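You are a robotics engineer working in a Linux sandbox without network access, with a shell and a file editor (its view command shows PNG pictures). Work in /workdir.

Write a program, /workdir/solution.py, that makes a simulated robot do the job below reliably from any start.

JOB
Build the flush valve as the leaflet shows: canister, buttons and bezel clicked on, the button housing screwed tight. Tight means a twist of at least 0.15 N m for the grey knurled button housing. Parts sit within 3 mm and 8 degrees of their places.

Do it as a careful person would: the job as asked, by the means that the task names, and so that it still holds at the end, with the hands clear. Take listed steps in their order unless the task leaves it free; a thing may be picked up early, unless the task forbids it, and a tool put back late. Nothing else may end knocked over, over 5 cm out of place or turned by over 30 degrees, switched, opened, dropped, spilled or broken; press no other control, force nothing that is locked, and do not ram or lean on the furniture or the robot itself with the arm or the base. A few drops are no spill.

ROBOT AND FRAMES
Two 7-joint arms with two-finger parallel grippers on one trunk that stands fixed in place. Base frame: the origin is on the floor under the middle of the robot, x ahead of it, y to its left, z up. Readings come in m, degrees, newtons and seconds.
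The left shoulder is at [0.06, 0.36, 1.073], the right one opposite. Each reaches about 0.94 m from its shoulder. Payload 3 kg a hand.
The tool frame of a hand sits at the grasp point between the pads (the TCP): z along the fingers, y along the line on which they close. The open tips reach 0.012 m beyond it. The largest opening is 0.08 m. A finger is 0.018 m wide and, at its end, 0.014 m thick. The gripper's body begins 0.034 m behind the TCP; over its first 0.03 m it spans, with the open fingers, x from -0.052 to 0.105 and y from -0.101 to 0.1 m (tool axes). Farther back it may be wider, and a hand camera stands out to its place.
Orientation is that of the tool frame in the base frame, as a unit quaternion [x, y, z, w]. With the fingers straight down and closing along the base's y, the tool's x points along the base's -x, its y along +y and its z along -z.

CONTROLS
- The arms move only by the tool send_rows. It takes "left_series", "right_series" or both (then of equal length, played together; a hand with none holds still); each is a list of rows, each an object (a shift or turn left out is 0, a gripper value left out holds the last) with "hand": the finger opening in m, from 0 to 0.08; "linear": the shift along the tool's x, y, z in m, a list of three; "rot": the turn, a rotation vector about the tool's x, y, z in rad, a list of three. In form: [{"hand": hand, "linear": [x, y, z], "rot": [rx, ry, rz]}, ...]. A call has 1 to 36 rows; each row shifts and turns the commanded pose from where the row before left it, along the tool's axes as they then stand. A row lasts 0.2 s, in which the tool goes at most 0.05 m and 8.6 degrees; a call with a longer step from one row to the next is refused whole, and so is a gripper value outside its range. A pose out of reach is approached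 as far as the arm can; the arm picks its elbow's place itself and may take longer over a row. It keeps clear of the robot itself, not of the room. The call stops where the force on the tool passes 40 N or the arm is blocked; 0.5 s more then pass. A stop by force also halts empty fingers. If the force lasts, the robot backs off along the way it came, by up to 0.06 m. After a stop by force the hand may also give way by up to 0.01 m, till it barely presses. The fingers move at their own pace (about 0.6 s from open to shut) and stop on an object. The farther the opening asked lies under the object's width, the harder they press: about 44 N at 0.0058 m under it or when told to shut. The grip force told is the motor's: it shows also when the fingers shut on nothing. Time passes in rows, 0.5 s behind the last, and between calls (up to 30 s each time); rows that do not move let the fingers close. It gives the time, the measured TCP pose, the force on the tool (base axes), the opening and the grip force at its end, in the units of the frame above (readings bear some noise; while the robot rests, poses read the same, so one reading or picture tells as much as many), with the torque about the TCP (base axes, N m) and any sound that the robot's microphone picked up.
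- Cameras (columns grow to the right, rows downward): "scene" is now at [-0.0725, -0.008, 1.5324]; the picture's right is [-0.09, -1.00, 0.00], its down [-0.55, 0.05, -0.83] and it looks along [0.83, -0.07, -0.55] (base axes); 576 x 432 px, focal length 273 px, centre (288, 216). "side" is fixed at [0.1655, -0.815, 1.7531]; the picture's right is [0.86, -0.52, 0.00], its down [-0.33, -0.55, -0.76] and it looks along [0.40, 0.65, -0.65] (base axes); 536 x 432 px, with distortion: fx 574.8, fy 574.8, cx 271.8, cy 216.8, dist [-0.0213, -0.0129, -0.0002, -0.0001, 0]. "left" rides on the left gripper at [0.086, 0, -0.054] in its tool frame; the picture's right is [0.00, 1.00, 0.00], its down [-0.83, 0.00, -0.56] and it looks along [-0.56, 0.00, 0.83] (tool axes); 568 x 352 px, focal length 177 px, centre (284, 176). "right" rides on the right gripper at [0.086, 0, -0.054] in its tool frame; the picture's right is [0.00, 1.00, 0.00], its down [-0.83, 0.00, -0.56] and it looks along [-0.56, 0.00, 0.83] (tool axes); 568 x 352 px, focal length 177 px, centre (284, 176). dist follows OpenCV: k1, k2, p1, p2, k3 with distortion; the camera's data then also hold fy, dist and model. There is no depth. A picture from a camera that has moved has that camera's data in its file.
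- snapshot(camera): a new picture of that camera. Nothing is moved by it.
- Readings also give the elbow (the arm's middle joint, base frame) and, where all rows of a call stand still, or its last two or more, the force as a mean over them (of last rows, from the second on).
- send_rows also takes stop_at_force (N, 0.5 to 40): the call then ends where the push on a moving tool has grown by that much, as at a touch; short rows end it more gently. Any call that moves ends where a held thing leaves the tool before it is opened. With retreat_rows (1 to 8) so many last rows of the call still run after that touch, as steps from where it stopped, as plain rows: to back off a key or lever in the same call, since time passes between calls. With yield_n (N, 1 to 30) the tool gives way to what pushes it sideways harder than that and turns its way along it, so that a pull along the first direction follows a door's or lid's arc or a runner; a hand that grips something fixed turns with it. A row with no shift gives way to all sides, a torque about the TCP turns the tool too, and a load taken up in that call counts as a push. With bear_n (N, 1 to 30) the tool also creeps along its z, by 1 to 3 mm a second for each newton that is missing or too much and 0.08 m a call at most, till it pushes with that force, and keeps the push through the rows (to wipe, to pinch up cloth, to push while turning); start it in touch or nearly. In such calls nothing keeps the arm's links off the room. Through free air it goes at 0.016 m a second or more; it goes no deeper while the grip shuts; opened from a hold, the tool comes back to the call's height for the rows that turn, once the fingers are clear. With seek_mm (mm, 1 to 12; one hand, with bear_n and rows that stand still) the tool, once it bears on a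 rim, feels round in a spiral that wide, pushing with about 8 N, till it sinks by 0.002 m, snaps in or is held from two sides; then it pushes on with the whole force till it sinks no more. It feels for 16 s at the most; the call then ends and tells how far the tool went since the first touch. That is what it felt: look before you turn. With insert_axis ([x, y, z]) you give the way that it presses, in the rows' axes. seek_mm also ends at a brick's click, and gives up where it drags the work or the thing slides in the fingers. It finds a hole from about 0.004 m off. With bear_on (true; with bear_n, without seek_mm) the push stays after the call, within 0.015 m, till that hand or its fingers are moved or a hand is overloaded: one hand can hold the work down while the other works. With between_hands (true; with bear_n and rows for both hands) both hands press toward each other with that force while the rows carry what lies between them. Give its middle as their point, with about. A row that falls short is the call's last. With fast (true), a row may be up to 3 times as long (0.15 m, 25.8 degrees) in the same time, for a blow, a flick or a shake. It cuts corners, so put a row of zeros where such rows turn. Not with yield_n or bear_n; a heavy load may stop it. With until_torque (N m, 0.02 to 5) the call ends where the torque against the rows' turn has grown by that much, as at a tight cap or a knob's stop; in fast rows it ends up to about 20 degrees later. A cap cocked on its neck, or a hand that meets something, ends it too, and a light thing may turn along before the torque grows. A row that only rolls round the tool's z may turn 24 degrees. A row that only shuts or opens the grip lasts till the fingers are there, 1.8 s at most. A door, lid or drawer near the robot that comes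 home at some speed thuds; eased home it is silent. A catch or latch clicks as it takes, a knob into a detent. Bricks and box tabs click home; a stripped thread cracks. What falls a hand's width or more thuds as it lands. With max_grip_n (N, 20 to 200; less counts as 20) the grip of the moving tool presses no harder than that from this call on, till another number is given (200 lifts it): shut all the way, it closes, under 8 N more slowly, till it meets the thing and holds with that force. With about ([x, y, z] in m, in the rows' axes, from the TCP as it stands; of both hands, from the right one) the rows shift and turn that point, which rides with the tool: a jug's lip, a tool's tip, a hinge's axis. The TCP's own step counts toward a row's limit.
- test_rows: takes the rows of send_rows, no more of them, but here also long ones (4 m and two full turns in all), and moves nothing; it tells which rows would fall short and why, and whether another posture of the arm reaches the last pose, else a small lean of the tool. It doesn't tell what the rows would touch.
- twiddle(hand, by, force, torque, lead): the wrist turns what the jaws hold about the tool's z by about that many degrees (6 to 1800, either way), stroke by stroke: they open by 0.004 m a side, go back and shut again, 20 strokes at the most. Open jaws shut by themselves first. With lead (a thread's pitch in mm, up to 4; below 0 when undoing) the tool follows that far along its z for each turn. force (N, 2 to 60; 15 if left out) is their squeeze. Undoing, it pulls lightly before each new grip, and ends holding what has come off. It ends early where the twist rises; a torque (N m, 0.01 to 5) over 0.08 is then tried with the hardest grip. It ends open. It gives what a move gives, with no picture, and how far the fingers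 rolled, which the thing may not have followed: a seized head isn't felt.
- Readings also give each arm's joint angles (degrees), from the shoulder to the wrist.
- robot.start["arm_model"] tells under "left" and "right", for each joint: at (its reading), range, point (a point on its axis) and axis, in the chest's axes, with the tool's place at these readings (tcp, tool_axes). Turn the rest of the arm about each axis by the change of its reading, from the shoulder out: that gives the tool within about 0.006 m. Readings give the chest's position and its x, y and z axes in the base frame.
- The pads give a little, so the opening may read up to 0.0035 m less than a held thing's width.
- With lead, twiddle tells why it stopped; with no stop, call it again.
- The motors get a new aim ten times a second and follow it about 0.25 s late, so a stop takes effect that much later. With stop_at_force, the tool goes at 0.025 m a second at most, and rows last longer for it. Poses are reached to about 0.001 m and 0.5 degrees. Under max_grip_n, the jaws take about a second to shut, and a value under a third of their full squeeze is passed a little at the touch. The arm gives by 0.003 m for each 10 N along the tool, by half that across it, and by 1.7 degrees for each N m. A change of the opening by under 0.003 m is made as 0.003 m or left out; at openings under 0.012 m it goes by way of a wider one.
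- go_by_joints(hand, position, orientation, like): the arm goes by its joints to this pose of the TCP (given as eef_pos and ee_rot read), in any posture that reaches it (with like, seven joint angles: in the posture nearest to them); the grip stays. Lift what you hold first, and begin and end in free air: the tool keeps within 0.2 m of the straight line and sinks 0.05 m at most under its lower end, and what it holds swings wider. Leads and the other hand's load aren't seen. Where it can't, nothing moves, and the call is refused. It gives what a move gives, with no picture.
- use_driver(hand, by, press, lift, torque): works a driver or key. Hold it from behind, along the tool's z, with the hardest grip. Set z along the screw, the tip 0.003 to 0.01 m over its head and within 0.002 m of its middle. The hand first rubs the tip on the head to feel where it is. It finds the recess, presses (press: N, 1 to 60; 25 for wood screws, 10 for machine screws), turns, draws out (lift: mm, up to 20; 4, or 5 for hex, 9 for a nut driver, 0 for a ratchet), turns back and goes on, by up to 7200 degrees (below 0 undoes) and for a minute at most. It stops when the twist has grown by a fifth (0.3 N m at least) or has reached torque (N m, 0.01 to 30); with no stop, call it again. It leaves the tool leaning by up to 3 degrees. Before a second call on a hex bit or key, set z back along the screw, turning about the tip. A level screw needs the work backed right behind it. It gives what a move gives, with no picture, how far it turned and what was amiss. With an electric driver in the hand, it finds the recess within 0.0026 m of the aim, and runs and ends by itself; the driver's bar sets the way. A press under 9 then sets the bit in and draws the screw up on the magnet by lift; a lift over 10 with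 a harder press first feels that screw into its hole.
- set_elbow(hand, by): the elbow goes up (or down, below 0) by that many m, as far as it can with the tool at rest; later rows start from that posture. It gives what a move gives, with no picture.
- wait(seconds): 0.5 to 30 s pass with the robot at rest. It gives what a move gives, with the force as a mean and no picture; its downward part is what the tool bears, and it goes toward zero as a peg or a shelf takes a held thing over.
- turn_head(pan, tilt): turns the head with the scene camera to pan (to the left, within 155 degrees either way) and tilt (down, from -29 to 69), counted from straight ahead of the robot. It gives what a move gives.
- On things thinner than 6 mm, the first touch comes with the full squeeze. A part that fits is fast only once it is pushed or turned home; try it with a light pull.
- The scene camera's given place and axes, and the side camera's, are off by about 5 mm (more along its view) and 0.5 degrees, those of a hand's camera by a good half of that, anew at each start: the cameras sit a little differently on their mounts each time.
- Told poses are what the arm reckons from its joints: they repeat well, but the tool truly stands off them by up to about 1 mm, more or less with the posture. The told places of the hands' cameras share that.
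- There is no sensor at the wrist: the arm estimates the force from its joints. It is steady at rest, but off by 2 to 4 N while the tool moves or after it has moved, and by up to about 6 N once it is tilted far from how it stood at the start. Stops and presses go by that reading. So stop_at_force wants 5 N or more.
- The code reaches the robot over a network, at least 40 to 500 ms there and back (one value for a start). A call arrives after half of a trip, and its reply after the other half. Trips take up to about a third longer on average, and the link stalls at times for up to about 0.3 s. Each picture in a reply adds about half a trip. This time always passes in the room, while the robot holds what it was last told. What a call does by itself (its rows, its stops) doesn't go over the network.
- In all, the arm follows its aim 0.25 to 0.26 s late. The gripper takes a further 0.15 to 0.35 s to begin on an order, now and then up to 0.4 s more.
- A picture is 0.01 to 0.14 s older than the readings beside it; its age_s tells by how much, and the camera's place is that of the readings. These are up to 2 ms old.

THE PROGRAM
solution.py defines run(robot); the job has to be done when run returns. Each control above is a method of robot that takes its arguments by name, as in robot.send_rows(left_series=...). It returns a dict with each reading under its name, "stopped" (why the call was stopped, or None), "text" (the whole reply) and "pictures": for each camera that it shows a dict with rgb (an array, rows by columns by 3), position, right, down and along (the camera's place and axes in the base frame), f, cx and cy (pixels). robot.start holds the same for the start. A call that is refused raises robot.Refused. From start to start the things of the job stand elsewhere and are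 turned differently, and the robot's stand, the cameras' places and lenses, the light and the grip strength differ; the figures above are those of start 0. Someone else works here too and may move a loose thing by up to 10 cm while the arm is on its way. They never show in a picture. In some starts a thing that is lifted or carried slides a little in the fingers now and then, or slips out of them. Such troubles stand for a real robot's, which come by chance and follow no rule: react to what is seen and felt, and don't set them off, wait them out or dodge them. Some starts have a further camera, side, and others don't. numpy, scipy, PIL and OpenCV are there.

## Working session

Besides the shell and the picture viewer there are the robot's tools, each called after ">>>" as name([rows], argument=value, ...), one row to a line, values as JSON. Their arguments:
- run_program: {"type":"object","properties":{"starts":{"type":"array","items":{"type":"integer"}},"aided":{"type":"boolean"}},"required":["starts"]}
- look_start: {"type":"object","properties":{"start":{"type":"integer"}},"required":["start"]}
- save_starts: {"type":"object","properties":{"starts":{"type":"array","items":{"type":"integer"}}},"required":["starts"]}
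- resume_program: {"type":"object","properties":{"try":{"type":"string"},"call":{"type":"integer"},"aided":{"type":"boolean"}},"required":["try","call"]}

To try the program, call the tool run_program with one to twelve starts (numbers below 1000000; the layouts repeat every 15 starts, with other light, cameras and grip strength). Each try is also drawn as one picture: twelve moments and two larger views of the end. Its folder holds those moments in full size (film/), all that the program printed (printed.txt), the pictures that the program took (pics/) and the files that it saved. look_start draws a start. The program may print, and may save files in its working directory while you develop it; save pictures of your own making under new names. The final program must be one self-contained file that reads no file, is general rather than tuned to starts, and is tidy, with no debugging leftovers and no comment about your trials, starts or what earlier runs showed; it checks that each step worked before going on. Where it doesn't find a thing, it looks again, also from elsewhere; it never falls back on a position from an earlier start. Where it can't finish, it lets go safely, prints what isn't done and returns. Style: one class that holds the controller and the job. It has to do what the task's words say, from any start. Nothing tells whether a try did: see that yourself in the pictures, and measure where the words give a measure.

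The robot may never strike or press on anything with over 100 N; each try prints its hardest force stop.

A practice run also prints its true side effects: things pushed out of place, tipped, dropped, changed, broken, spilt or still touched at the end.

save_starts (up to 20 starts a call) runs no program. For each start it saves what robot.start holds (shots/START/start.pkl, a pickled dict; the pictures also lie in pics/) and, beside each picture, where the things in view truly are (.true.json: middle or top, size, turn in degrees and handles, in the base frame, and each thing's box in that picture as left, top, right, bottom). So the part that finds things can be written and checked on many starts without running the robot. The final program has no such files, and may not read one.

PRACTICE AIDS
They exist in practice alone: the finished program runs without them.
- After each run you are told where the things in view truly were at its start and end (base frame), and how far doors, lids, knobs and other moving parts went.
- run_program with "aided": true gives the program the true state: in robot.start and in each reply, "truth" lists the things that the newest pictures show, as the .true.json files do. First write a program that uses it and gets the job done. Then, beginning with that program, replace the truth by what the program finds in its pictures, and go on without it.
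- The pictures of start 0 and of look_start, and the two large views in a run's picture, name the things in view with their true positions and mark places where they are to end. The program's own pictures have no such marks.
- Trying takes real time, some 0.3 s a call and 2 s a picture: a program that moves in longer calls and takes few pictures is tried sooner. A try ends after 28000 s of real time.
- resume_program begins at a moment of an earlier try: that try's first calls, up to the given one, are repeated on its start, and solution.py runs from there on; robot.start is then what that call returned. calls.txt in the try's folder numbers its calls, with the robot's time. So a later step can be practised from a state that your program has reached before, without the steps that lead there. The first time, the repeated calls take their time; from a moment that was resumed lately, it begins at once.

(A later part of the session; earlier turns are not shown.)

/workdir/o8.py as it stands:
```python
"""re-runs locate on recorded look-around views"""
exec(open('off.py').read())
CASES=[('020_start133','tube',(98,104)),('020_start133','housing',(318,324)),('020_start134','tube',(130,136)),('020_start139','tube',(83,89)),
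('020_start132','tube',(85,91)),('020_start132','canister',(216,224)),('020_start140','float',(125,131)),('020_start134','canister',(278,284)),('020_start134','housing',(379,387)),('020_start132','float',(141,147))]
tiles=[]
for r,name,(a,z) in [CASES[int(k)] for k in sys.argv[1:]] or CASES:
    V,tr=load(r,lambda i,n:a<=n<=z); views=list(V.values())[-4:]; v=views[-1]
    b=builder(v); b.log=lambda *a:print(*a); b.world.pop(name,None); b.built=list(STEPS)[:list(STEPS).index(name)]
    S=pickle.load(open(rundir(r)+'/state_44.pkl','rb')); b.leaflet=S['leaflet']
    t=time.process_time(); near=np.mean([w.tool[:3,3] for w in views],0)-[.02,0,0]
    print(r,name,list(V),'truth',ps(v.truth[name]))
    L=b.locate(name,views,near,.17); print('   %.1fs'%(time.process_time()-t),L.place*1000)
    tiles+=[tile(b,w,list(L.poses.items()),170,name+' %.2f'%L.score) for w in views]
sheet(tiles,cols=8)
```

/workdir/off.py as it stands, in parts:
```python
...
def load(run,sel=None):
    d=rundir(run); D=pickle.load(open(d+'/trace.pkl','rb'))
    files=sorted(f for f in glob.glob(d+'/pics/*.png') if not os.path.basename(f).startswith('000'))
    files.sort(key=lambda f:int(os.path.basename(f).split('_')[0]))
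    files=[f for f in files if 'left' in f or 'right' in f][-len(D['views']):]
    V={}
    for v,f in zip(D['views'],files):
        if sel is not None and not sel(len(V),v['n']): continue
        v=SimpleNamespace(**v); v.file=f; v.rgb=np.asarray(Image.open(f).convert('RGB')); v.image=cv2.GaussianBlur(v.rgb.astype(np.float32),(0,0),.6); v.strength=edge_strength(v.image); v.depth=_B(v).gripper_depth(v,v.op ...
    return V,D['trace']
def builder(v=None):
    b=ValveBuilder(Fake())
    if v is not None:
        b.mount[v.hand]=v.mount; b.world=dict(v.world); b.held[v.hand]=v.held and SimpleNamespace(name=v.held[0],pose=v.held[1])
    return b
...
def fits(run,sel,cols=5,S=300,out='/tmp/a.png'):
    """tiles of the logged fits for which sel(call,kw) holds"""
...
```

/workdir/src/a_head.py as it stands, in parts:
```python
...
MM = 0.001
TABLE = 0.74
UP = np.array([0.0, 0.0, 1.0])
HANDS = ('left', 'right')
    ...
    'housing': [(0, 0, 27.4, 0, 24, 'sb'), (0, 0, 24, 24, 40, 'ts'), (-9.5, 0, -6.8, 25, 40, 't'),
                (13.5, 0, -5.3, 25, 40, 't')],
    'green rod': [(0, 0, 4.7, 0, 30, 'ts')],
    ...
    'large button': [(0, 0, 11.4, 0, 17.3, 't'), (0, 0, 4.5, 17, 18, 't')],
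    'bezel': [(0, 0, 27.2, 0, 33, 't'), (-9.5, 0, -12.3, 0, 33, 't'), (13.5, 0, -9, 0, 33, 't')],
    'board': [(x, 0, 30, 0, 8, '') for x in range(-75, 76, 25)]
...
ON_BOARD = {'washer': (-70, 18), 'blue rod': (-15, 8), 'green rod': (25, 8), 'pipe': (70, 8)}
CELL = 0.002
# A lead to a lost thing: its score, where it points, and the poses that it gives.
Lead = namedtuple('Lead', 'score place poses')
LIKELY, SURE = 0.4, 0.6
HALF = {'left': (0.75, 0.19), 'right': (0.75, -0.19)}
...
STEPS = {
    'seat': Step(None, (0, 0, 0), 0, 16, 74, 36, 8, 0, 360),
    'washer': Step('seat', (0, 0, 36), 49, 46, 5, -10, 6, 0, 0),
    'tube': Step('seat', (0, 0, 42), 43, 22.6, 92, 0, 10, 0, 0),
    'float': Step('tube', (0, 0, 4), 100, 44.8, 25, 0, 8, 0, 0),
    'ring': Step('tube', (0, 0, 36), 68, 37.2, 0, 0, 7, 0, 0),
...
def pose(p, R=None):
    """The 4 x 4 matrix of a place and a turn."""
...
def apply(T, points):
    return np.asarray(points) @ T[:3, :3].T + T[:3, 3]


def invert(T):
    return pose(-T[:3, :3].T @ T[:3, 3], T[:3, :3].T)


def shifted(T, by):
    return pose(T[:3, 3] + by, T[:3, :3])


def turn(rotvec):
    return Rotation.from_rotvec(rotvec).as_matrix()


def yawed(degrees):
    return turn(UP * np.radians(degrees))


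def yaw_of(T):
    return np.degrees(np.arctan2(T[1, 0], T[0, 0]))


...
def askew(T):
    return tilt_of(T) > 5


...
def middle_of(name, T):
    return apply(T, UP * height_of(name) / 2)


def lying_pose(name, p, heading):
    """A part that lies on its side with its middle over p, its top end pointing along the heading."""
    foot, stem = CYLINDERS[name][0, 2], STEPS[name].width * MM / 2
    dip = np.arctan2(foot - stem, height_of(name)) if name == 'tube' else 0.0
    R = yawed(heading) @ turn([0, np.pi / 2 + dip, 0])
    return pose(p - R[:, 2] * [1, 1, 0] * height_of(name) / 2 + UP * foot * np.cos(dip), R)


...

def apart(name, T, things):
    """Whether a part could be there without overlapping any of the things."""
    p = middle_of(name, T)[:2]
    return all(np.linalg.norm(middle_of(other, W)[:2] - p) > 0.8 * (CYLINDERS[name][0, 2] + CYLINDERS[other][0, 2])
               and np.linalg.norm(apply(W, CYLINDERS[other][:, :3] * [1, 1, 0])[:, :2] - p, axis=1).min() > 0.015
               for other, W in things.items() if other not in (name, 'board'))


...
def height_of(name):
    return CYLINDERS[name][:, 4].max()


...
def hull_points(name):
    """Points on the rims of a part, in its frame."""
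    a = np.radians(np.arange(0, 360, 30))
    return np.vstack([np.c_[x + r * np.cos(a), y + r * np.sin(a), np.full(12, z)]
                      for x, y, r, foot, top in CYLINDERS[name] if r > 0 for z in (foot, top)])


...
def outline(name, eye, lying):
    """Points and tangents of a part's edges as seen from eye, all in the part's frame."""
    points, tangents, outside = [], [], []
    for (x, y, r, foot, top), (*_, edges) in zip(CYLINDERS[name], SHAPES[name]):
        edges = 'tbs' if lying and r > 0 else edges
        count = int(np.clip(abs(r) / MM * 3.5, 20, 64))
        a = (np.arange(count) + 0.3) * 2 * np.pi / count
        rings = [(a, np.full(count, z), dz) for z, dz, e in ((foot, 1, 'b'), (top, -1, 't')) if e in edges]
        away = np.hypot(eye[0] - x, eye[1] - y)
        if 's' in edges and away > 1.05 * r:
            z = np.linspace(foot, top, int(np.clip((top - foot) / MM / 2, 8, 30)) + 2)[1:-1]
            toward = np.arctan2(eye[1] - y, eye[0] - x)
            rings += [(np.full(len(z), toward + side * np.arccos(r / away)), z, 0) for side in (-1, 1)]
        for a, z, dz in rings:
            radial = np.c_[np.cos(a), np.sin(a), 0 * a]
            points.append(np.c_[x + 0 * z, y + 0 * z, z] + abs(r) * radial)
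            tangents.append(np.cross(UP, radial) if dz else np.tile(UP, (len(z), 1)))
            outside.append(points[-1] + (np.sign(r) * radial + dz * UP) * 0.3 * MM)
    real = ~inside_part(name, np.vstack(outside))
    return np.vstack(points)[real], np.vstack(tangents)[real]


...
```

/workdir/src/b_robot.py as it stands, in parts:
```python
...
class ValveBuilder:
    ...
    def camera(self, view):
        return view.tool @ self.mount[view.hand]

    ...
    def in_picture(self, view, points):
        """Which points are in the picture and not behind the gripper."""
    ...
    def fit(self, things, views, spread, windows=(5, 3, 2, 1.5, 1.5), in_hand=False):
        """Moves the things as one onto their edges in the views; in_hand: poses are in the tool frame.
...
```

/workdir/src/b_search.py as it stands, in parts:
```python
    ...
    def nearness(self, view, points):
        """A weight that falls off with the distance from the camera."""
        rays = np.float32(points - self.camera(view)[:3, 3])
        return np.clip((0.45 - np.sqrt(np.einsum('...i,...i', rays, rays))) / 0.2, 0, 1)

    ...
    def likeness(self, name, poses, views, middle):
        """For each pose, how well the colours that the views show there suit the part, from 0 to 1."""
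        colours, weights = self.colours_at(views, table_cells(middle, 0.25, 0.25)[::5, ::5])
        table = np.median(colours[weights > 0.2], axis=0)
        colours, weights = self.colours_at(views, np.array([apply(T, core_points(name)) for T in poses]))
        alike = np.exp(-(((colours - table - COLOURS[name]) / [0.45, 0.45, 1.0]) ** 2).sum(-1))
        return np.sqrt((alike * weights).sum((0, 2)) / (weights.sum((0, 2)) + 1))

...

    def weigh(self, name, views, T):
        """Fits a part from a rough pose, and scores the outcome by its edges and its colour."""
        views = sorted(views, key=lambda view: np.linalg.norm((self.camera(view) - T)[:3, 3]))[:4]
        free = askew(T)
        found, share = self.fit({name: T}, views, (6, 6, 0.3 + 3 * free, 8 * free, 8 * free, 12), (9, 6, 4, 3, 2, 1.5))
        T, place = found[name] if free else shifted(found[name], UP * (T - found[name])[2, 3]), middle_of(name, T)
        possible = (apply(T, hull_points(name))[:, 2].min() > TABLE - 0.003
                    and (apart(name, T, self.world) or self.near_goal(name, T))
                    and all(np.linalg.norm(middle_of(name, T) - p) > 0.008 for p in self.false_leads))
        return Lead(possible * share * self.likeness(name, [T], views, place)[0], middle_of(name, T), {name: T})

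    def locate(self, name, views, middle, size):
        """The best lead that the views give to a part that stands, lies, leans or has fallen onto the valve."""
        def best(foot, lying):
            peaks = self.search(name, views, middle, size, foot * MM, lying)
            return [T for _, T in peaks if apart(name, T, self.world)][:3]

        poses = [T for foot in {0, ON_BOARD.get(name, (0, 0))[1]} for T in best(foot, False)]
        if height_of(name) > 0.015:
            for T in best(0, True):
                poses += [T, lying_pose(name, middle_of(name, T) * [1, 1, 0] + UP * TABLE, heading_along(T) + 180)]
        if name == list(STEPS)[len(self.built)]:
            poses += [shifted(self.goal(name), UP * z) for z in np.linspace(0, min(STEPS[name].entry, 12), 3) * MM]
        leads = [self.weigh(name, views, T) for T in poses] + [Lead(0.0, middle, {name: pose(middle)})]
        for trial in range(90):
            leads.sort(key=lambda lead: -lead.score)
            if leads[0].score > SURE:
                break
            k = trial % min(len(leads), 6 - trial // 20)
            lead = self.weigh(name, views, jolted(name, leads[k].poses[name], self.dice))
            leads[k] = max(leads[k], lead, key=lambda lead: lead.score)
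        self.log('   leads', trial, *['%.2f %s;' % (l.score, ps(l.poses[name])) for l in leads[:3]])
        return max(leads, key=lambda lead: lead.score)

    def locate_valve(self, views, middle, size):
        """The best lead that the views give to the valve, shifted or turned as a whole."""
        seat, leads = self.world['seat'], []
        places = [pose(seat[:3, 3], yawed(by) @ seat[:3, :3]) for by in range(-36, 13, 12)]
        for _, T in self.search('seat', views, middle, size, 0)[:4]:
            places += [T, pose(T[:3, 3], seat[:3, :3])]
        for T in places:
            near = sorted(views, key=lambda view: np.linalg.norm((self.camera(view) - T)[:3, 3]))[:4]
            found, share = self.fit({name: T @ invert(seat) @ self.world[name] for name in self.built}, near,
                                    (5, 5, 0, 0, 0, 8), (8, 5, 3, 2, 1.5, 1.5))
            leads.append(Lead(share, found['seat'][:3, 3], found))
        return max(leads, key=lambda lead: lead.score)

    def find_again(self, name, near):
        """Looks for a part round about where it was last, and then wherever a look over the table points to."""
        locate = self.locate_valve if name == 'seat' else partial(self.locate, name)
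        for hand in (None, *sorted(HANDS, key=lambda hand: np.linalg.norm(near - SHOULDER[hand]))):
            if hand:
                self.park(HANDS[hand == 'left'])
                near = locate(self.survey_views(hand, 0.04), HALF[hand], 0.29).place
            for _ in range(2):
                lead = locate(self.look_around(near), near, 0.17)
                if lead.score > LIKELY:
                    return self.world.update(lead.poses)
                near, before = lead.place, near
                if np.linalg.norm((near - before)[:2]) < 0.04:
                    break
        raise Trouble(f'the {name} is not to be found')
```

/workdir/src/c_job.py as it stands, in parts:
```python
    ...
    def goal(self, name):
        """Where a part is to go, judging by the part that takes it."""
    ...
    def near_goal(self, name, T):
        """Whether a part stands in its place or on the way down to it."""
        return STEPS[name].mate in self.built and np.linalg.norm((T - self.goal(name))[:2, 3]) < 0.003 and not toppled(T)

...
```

View /tmp/a.png

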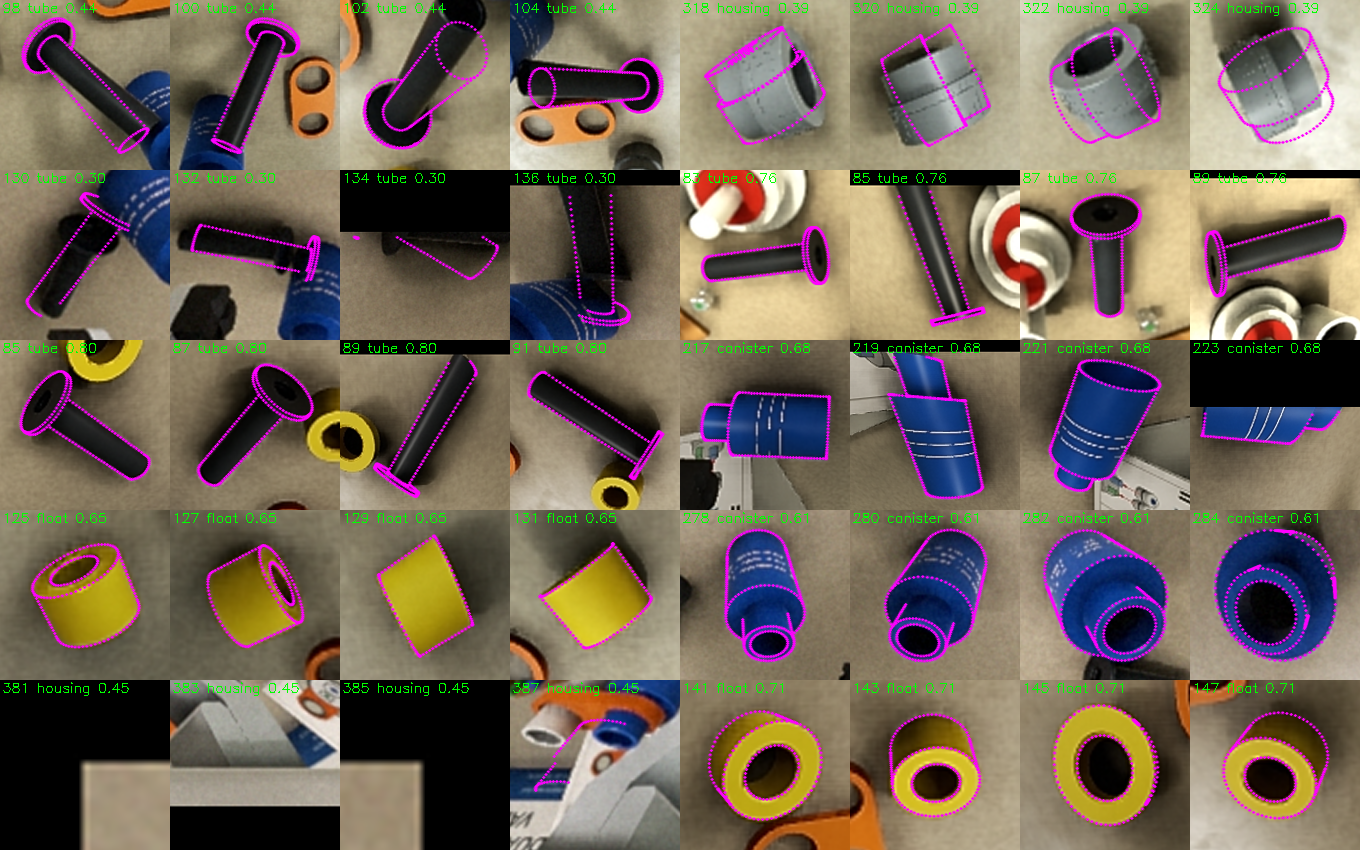

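```bash
cd /workdir && python - <<'EOF'
p='src/a_head.py'; s=open(p).read()
s=s.replace("""                (13.5, 0, -5.3, 25, 40, 't')],""","""                (13.5, 0, -5.3, 25, 40, 't'), (0, 0, -17, 0, 11, '')],""")
s=s.replace("""(13.5, 0, -9, 0, 33, 't')],""","""(13.5, 0, -9, 0, 33, 't'),
              (0, 0, -24.3, 0, 15.5, '')],""")
s=s.replace("edges = 'tbs' if lying and r > 0 else edges","edges = 'tb' + 's' * int(r > 0) if lying else edges")
a=s.index("def lying_pose("); b=s.index("def apart(")
s=s[:a]+'''def lowest(name, T):
    return apply(T, hull_points(name))[:, 2].min()


def lying_pose(name, p, heading):
    """A part that lies on its side with its middle over p, its top end pointing along the heading."""
    R = yawed(heading) @ turn([0, np.radians(90 + DIPS.get(name, 0)), 0])
    return pose(p - R[:, 2] * [1, 1, 0] * height_of(name) / 2 - UP * lowest(name, pose(np.zeros(3), R)), R)


def jolted(name, T, dice):
    """The pose shifted and turned about the part's foot or middle by chance, and brought down again."""
    shift, *swing = dice.choice([(2, 4, 4), (4, 10, 10), (6, 25, 25), (3, 0, 15), (3, 0, 90)])
    pivot = apply(T, UP * height_of(name) * dice.choice([0, 0.5, 0.5]))
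    moved = pose(pivot + dice.normal(0, shift * MM, 3), turn(dice.normal(0, np.radians(swing)[[0, 0, 1]]))) @ shifted(T, -pivot)
    return shifted(moved, UP * (dice.choice([max(lowest(name, T), TABLE), TABLE]) - lowest(name, moved)))


'''+s[b:]
s=s.replace("CELL = 0.002\n","# How far the top end dips, in degrees, when a part lies on its side.\nDIPS = {'tube': 6.8, 'housing': 11}\nCELL = 0.002\n")
open(p,'w').write(s)
p='src/b_search.py'; s=open(p).read()
s=s.replace('''    def weigh(self, name, views, T):
        """Fits a part from a rough pose, and scores the outcome by its edges and its colour."""
        views = sorted(views, key=lambda view: np.linalg.norm((self.camera(view) - T)[:3, 3]))[:4]
        free = askew(T)
''','''    def closest(self, views, place):
        """Of the views that show a place, the four nearest to it."""
        return sorted((view for view in views if self.in_picture(view, place[None])[0] and self.nearness(view, place) > 0.1),
                      key=lambda view: -self.nearness(view, place))[:4]

    def weigh(self, name, views, T):
        """Fits a part from a rough pose, and scores the outcome by its edges and its colour."""
        place, free = middle_of(name, T), askew(T)
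        views = self.closest(views, place)
        if len(views) < 2:
            return Lead(0.0, place, {name: T})
''')
s=s.replace('''        T, place = found[name] if free else shifted(found[name], UP * (T - found[name])[2, 3]), middle_of(name, T)
        possible = (apply(T, hull_points(name))[:, 2].min() > TABLE - 0.003
                    and (apart(name, T, self.world) or self.near_goal(name, T))
''','''        T = found[name] if free else pose([*found[name][:2, 3], T[2, 3]], yawed(yaw_of(found[name])))
        possible = (lowest(name, T) > TABLE - 0.003 and (apart(name, T, self.world) or self.near_goal(name, T))
''')
s=s.replace("for trial in range(90):","for trial in range(200):").replace("6 - trial // 20)","6 - trial // 40)")
s=s.replace('''            near = sorted(views, key=lambda view: np.linalg.norm((self.camera(view) - T)[:3, 3]))[:4]
            found, share = self.fit({name: T @ invert(seat) @ self.world[name] for name in self.built}, near,
                                    (5, 5, 0, 0, 0, 8), (8, 5, 3, 2, 1.5, 1.5))''','''            found, share = self.fit({name: T @ invert(seat) @ self.world[name] for name in self.built},
                                    self.closest(views, T[:3, 3] + UP * 0.03), (5, 5, 0, 0, 0, 8), (8, 5, 3, 2, 1.5, 1.5))''')
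open(p,'w').write(s)
EOF
python o8.py 0 1 2 3 4 8 | cut -c1-200
cat > o9.py <<'EOF'
"""scores of true leads, and of the best false ones, in survey views"""
exec(open('off.py').read())
res={n:[] for n in STEPS if n!='seat'}
for d in sorted(glob.glob('runs/019*')+glob.glob('runs/020*'))[int(sys.argv[1])::2]:
    if d[-3:] in('136',): continue
    S=pickle.load(open(sorted(glob.glob(d+'/state_*.pkl'),key=lambda f:int(f.split('_')[-1][:-4]))[0],'rb'))
    V,tr=load(d,lambda i,n:i<20); views=list(V.values())
    b=builder(); b.log=lambda *a:0; b.mount=S['mount']; b.leaflet=S['leaflet']; b.built=['seat']
    for n in res:
        b.world=dict(S['world']); T=b.world.pop(n); h=HANDS[int(T[1,3]<0)]
        res[n].append(b.weigh(n,[v for v in views if v.hand==h],T).score)
for n,r in res.items(): print('%-13s'%n,np.round(sorted(r),2))
EOF
python o9.py 0 > /tmp/o1.txt & python o9.py 1 > /tmp/o2.txt; wait; paste /tmp/o1.txt <(cut -c14- /tmp/o2.txt)
```

```text
020_start133 tube [98, 100, 102, 104] truth [767. 241. 790.] yaw -68.0 tilt 50.0
   leads 199 0.54 [740.5 212.  757.4] yaw 49.4 tilt 52.6; 0.40 [807.3 273.  776.7] yaw -139.0 tilt 96.5; 0.24 [739.2 298.9 764. ] yaw -82.8 tilt 97.4;
   19.3s [767.3  243.35 789.  ]
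020_start133 housing [318, 320, 322, 324] truth [643. 236. 767.] yaw 157.0 tilt 101.0
   leads 109 0.61 [638.6 255.4 770.4] yaw -74.6 tilt 100.2; 0.38 [638.3 233.5 743.8] yaw -80.3 tilt 6.8; 0.37 [654.6 240.7 770.3] yaw -82.1 tilt 100.4;
   11.9s [643.87 236.47 766.89]
020_start134 tube [130, 132, 134, 136] truth [918. 200. 757.] yaw 88.0 tilt 97.0
   leads 199 0.45 [846.9 228.3 766.5] yaw -22.4 tilt 96.1; 0.33 [868.7 188.9 771.5] yaw -10.8 tilt 102.3; 0.24 [910.1 153.4 765.5] yaw 128.3 tilt 96.7;
   15.8s [894.77 208.63 760.97]
020_start139 tube [83, 85, 87, 89] truth [794. -24. 757.] yaw 152.0 tilt 97.0
   leads 109 0.67 [801.6  27.9 763.6] yaw -98.8 tilt 97.2; 0.25 [757.8  -8.3 774.3] yaw -54.8 tilt 103.1; 0.20 [798.6   7.3 740. ] yaw -18.0 tilt 0.0;
   9.9s [793.71 -23.09 757.15]
020_start132 tube [85, 87, 89, 91] truth [787. 156. 757.] yaw 120.0 tilt 97.0
   leads 37 0.81 [743.9 126.  763.2] yaw 34.3 tilt 97.0; 0.23 [762.  134.3 741.1] yaw -13.8 tilt 0.0; 0.22 [810.2 178.1 807.4] yaw -151.6 tilt 124.5;
   4.8s [786.55 155.07 756.84]
020_start134 housing [379, 381, 383, 385, 387] truth [684. 123.  27.] yaw 92.0 tilt 101.0
   leads 199 0.25 [520.2 252.6 767.4] yaw 176.3 tilt 97.0; 0.24 [496.7 252.  765.2] yaw -2.0 tilt 84.8; 0.23 [503.2 251.1 742.3] yaw 89.7 tilt 0.0;
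   16.2s [500.35 253.89 764.95]
washer        [0.62 0.62 0.66 0.72 0.72 0.74 0.76 0.77]	 [0.65 0.67 0.7  0.72 0.72 0.72 0.77]
tube          [0.73 0.75 0.75 0.75 0.76 0.79 0.79 0.8 ]	 [0.69 0.69 0.78 0.78 0.79 0.8  0.8 ]
float         [0.62 0.7  0.72 0.76 0.78 0.81 0.81 0.82]	 [0.66 0.72 0.77 0.78 0.78 0.78 0.8 ]
ring          [0.68 0.8  0.8  0.84 0.85 0.86 0.86 0.87]	 [0.7  0.76 0.81 0.83 0.86 0.87 0.89]
canister      [0.56 0.57 0.59 0.63 0.64 0.64 0.67 0.68]	 [0.46 0.46 0.56 0.62 0.63 0.64 0.65]
pipe          [0.71 0.75 0.77 0.78 0.81 0.81 0.82 0.87]	 [0.73 0.74 0.76 0.79 0.81 0.84 0.87]
brace         [0.68 0.68 0.72 0.73 0.75 0.8  0.81 0.83]	 [0.54 0.69 0.79 0.79 0.8  0.81 0.82]
housing       [0.78 0.81 0.81 0.84 0.85 0.86 0.87 0.87]	 [0.73 0.74 0.84 0.85 0.85 0.86 0.86]
green rod     [0.58 0.63 0.63 0.63 0.68 0.7  0.71 0.74]	 [0.52 0.53 0.56 0.63 0.64 0.66 0.68]
blue rod      [0.58 0.61 0.64 0.68 0.68 0.71 0.76 0.82]	 [0.59 0.65 0.66 0.68 0.69 0.73 0.74]
small button  [0.54 0.67 0.68 0.7  0.79 0.8  0.8  0.81]	 [0.62 0.66 0.69 0.71 0.74 0.77 0.86]
large button  [0.61 0.69 0.71 0.71 0.71 0.74 0.76 0.79]	 [0.62 0.62 0.64 0.68 0.75 0.77 0.82]
bezel         [0.65 0.78 0.83 0.83 0.85 0.85 0.86 0.86]	 [0.67 0.78 0.79 0.79 0.85 0.85 0.87]
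```

```bash
cd /workdir && python - <<'EOF'
p='src/b_search.py'; s=open(p).read()
s=s.replace('''            leads[k] = max(leads[k], lead, key=lambda lead: lead.score)
''','''            while lead.score > leads[k].score:
                leads[k], lead = lead, self.weigh(name, views, lead.poses[name])
''').replace("lead.score > LIKELY:","lead.score > LIKELY - 0.025 * self.attempt:")
open(p,'w').write(s)
p='src/a_head.py'; s=open(p).read()
s=s.replace("LIKELY, SURE = 0.4, 0.6","LIKELY, SURE = 0.52, 0.66")
open(p,'w').write(s)
EOF
cat > o10.py <<'EOF'
"""check scores: part in place, next part absent, part 10 mm too high"""
exec(open('off.py').read())
res={}
for d in sorted(glob.glob('runs/019*')+glob.glob('runs/020*')):
    if d[-3:] in('133','134','136'): continue
    D=pickle.load(open(d+'/trace.pkl','rb'))
    F=[(n,kw) for n,c,kw,_,_ in D['trace'] if c=='fit' and len(kw['things'])==1 and len(kw['views'])==1 and not kw['kw'].get('in_hand') and kw['spread'][2]==1.5]
    V,tr=load(d,lambda i,n:n in [kw['views'][0] for _,kw in F])
    for n,kw in F:
        v=V[kw['views'][0]]; b=builder(v); b.mount=kw['mount']; b.world=dict(kw['world']); b.held={h:None for h in HANDS}
        name,T=list(kw['things'].items())[0]
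        def sc(nm,T):
            f,s=b.fit({nm:T},[v],(1,1,1.5,0,0,3)); return s,b.likeness(nm,[f[nm]],[v],T[:3,3])[0]
        res.setdefault((name,'there'),[]).append(sc(name,T))
        res.setdefault((name,'off 8'),[]).append(sc(name,shifted(T,-UP*.008)))
        nxt=list(STEPS)[list(STEPS).index(name)+1]
        if not STEPS[nxt].click and nxt!='housing': res.setdefault((nxt,'absent'),[]).append(sc(nxt,b.goal(nxt)))
for k in sorted(res): r=np.array(res[k]); print('%-10s %-7s'%k,len(r),'share %.2f-%.2f'%(r[:,0].min(),r[:,0].max()),'like %.2f-%.2f'%(r[:,1].min(),r[:,1].max()),'prod %.2f-%.2f'%(r.prod(1).min(),r.prod(1).max()))
EOF
python o10.py
```

```text
Traceback (most recent call last):
  File "/workdir/o10.py", line 16, in <module>
    nxt=list(STEPS)[list(STEPS).index(name)+1]
        ~~~~~~~~~~~^^^^^^^^^^^^^^^^^^^^^^^^^^^
IndexError: list index out of range
```

```bash
cd /workdir && sed -i "s/        nxt=list(STEPS)\[list(STEPS).index(name)+1\]/        nxt=list(STEPS)[min(list(STEPS).index(name)+1,13)]/" o10.py && python o10.py
```

```text
bezel      off 8   5 share 0.37-0.45 like 0.84-0.88 prod 0.32-0.39
bezel      there   5 share 0.75-0.83 like 0.85-0.89 prod 0.66-0.74
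blue rod   absent  5 share 0.28-0.65 like 0.09-0.12 prod 0.03-0.06
blue rod   off 8   5 share 0.47-0.73 like 0.43-0.54 prod 0.21-0.36
blue rod   there   5 share 0.50-0.95 like 0.67-0.75 prod 0.36-0.71
brace      absent  7 share 0.25-0.35 like 0.03-0.08 prod 0.01-0.03
brace      off 8   7 share 0.38-0.47 like 0.29-0.50 prod 0.13-0.20
brace      there   7 share 0.33-0.52 like 0.34-0.56 prod 0.11-0.26
canister   off 8   7 share 0.20-0.50 like 0.62-0.80 prod 0.14-0.32
canister   there   7 share 0.35-0.87 like 0.66-0.82 prod 0.25-0.59
float      absent  9 share 0.17-0.34 like 0.01-0.01 prod 0.00-0.00
float      off 8   8 share 0.42-0.56 like 0.66-0.73 prod 0.28-0.40
float      there   8 share 0.66-0.87 like 0.61-0.69 prod 0.44-0.57
green rod  absent  6 share 0.16-0.43 like 0.02-0.03 prod 0.00-0.01
green rod  off 8   5 share 0.43-0.82 like 0.39-0.47 prod 0.17-0.39
green rod  there   5 share 0.61-0.89 like 0.57-0.69 prod 0.40-0.58
housing    off 8   6 share 0.26-0.40 like 0.73-0.81 prod 0.19-0.31
housing    there   6 share 0.65-0.95 like 0.75-0.83 prod 0.53-0.79
large button off 8   5 share 0.31-0.61 like 0.77-0.88 prod 0.28-0.50
large button there   5 share 0.78-0.90 like 0.81-0.91 prod 0.63-0.78
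pipe       absent  7 share 0.12-0.52 like 0.73-0.94 prod 0.09-0.44
pipe       off 8   7 share 0.49-0.54 like 0.89-0.97 prod 0.46-0.50
pipe       there   7 share 0.67-0.88 like 0.90-0.93 prod 0.62-0.80
ring       absent  8 share 0.32-0.48 like 0.24-0.31 prod 0.08-0.14
ring       off 8   8 share 0.37-0.65 like 0.57-0.67 prod 0.22-0.37
ring       there   8 share 0.70-0.92 like 0.73-0.78 prod 0.53-0.69
small button off 8   5 share 0.40-0.65 like 0.91-0.95 prod 0.37-0.58
small button there   5 share 0.81-0.96 like 0.87-0.93 prod 0.73-0.87
tube       absent  12 share 0.33-0.59 like 0.21-0.64 prod 0.07-0.30
tube       off 8   9 share 0.64-0.78 like 0.92-0.97 prod 0.59-0.76
tube       there   9 share 0.68-0.96 like 0.91-0.96 prod 0.62-0.89
washer     off 8   12 share 0.00-0.00 like 0.66-0.77 prod 0.00-0.00
washer     there   12 share 0.75-0.90 like 0.73-0.82 prod 0.58-0.69
```

```bash
cd /workdir && grep -n -A22 "===== brace" runs/019_start122/log.txt | cut -c1-170 | tail -14; python -c "
exec(open('off.py').read())
fits('019_start122',lambda n,kw:list(kw['things'])==['brace'],cols=5,S=300)
"
```

```text
120-[225 421s]     fit ['brace'] H 3 d [-0.06  0.02  0.21] r [ 0.09  0.26 -0.06] share 0.78
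121-[226 423s]    settle [-0.12  0.37  0.68]
122-[227 425s]    settle [ 0.   -0.12  0.08]
123-[228 428s] entry False [-0.1  -0.02 19.68] 0.21 [1.0, -1.4, 1.3] 44.1
124-[229 430s] down False [ 0.46 -0.18  0.38] 0.11 [-1.2, 0.5, 6.7] 44.1
125-[232 434s]     fit ['brace']  1 d [ 0.24 -0.39 -0.42] r [0.   0.   0.42] share 0.42
126-[232 434s] truth brace [713. -10. 858.] yaw -81.0 tilt 0.00;
127-[232 434s] == checkpoint brace
128-[232 434s] ===== housing left pitch 0 rolls -50 -13 drop 0
129-[238 443s]     fit ['housing']  3 d [ 0.24 -0.53 -0.4 ] r [ 0.   -0.   -0.94] share 0.89
130-[238 443s]     fit ['housing']  3 d [ 0.15 -0.44 -0.24] r [ 0.    0.   -0.72] share 0.33
131-[241 447s]    settle [ 0.14 -0.17 -0.22]
132-[242 449s] grip 47.4 39.0 [0.1, -0.6, 0.2]
133-[249 458s]     fit ['seat', 'washer', 'tube', 'float', 'ring', 'canister', 'pipe', 'brace']  3 d [ 0.48 -0.17  0.13] r [ 0.   -0.    0.01] share 0.69
```

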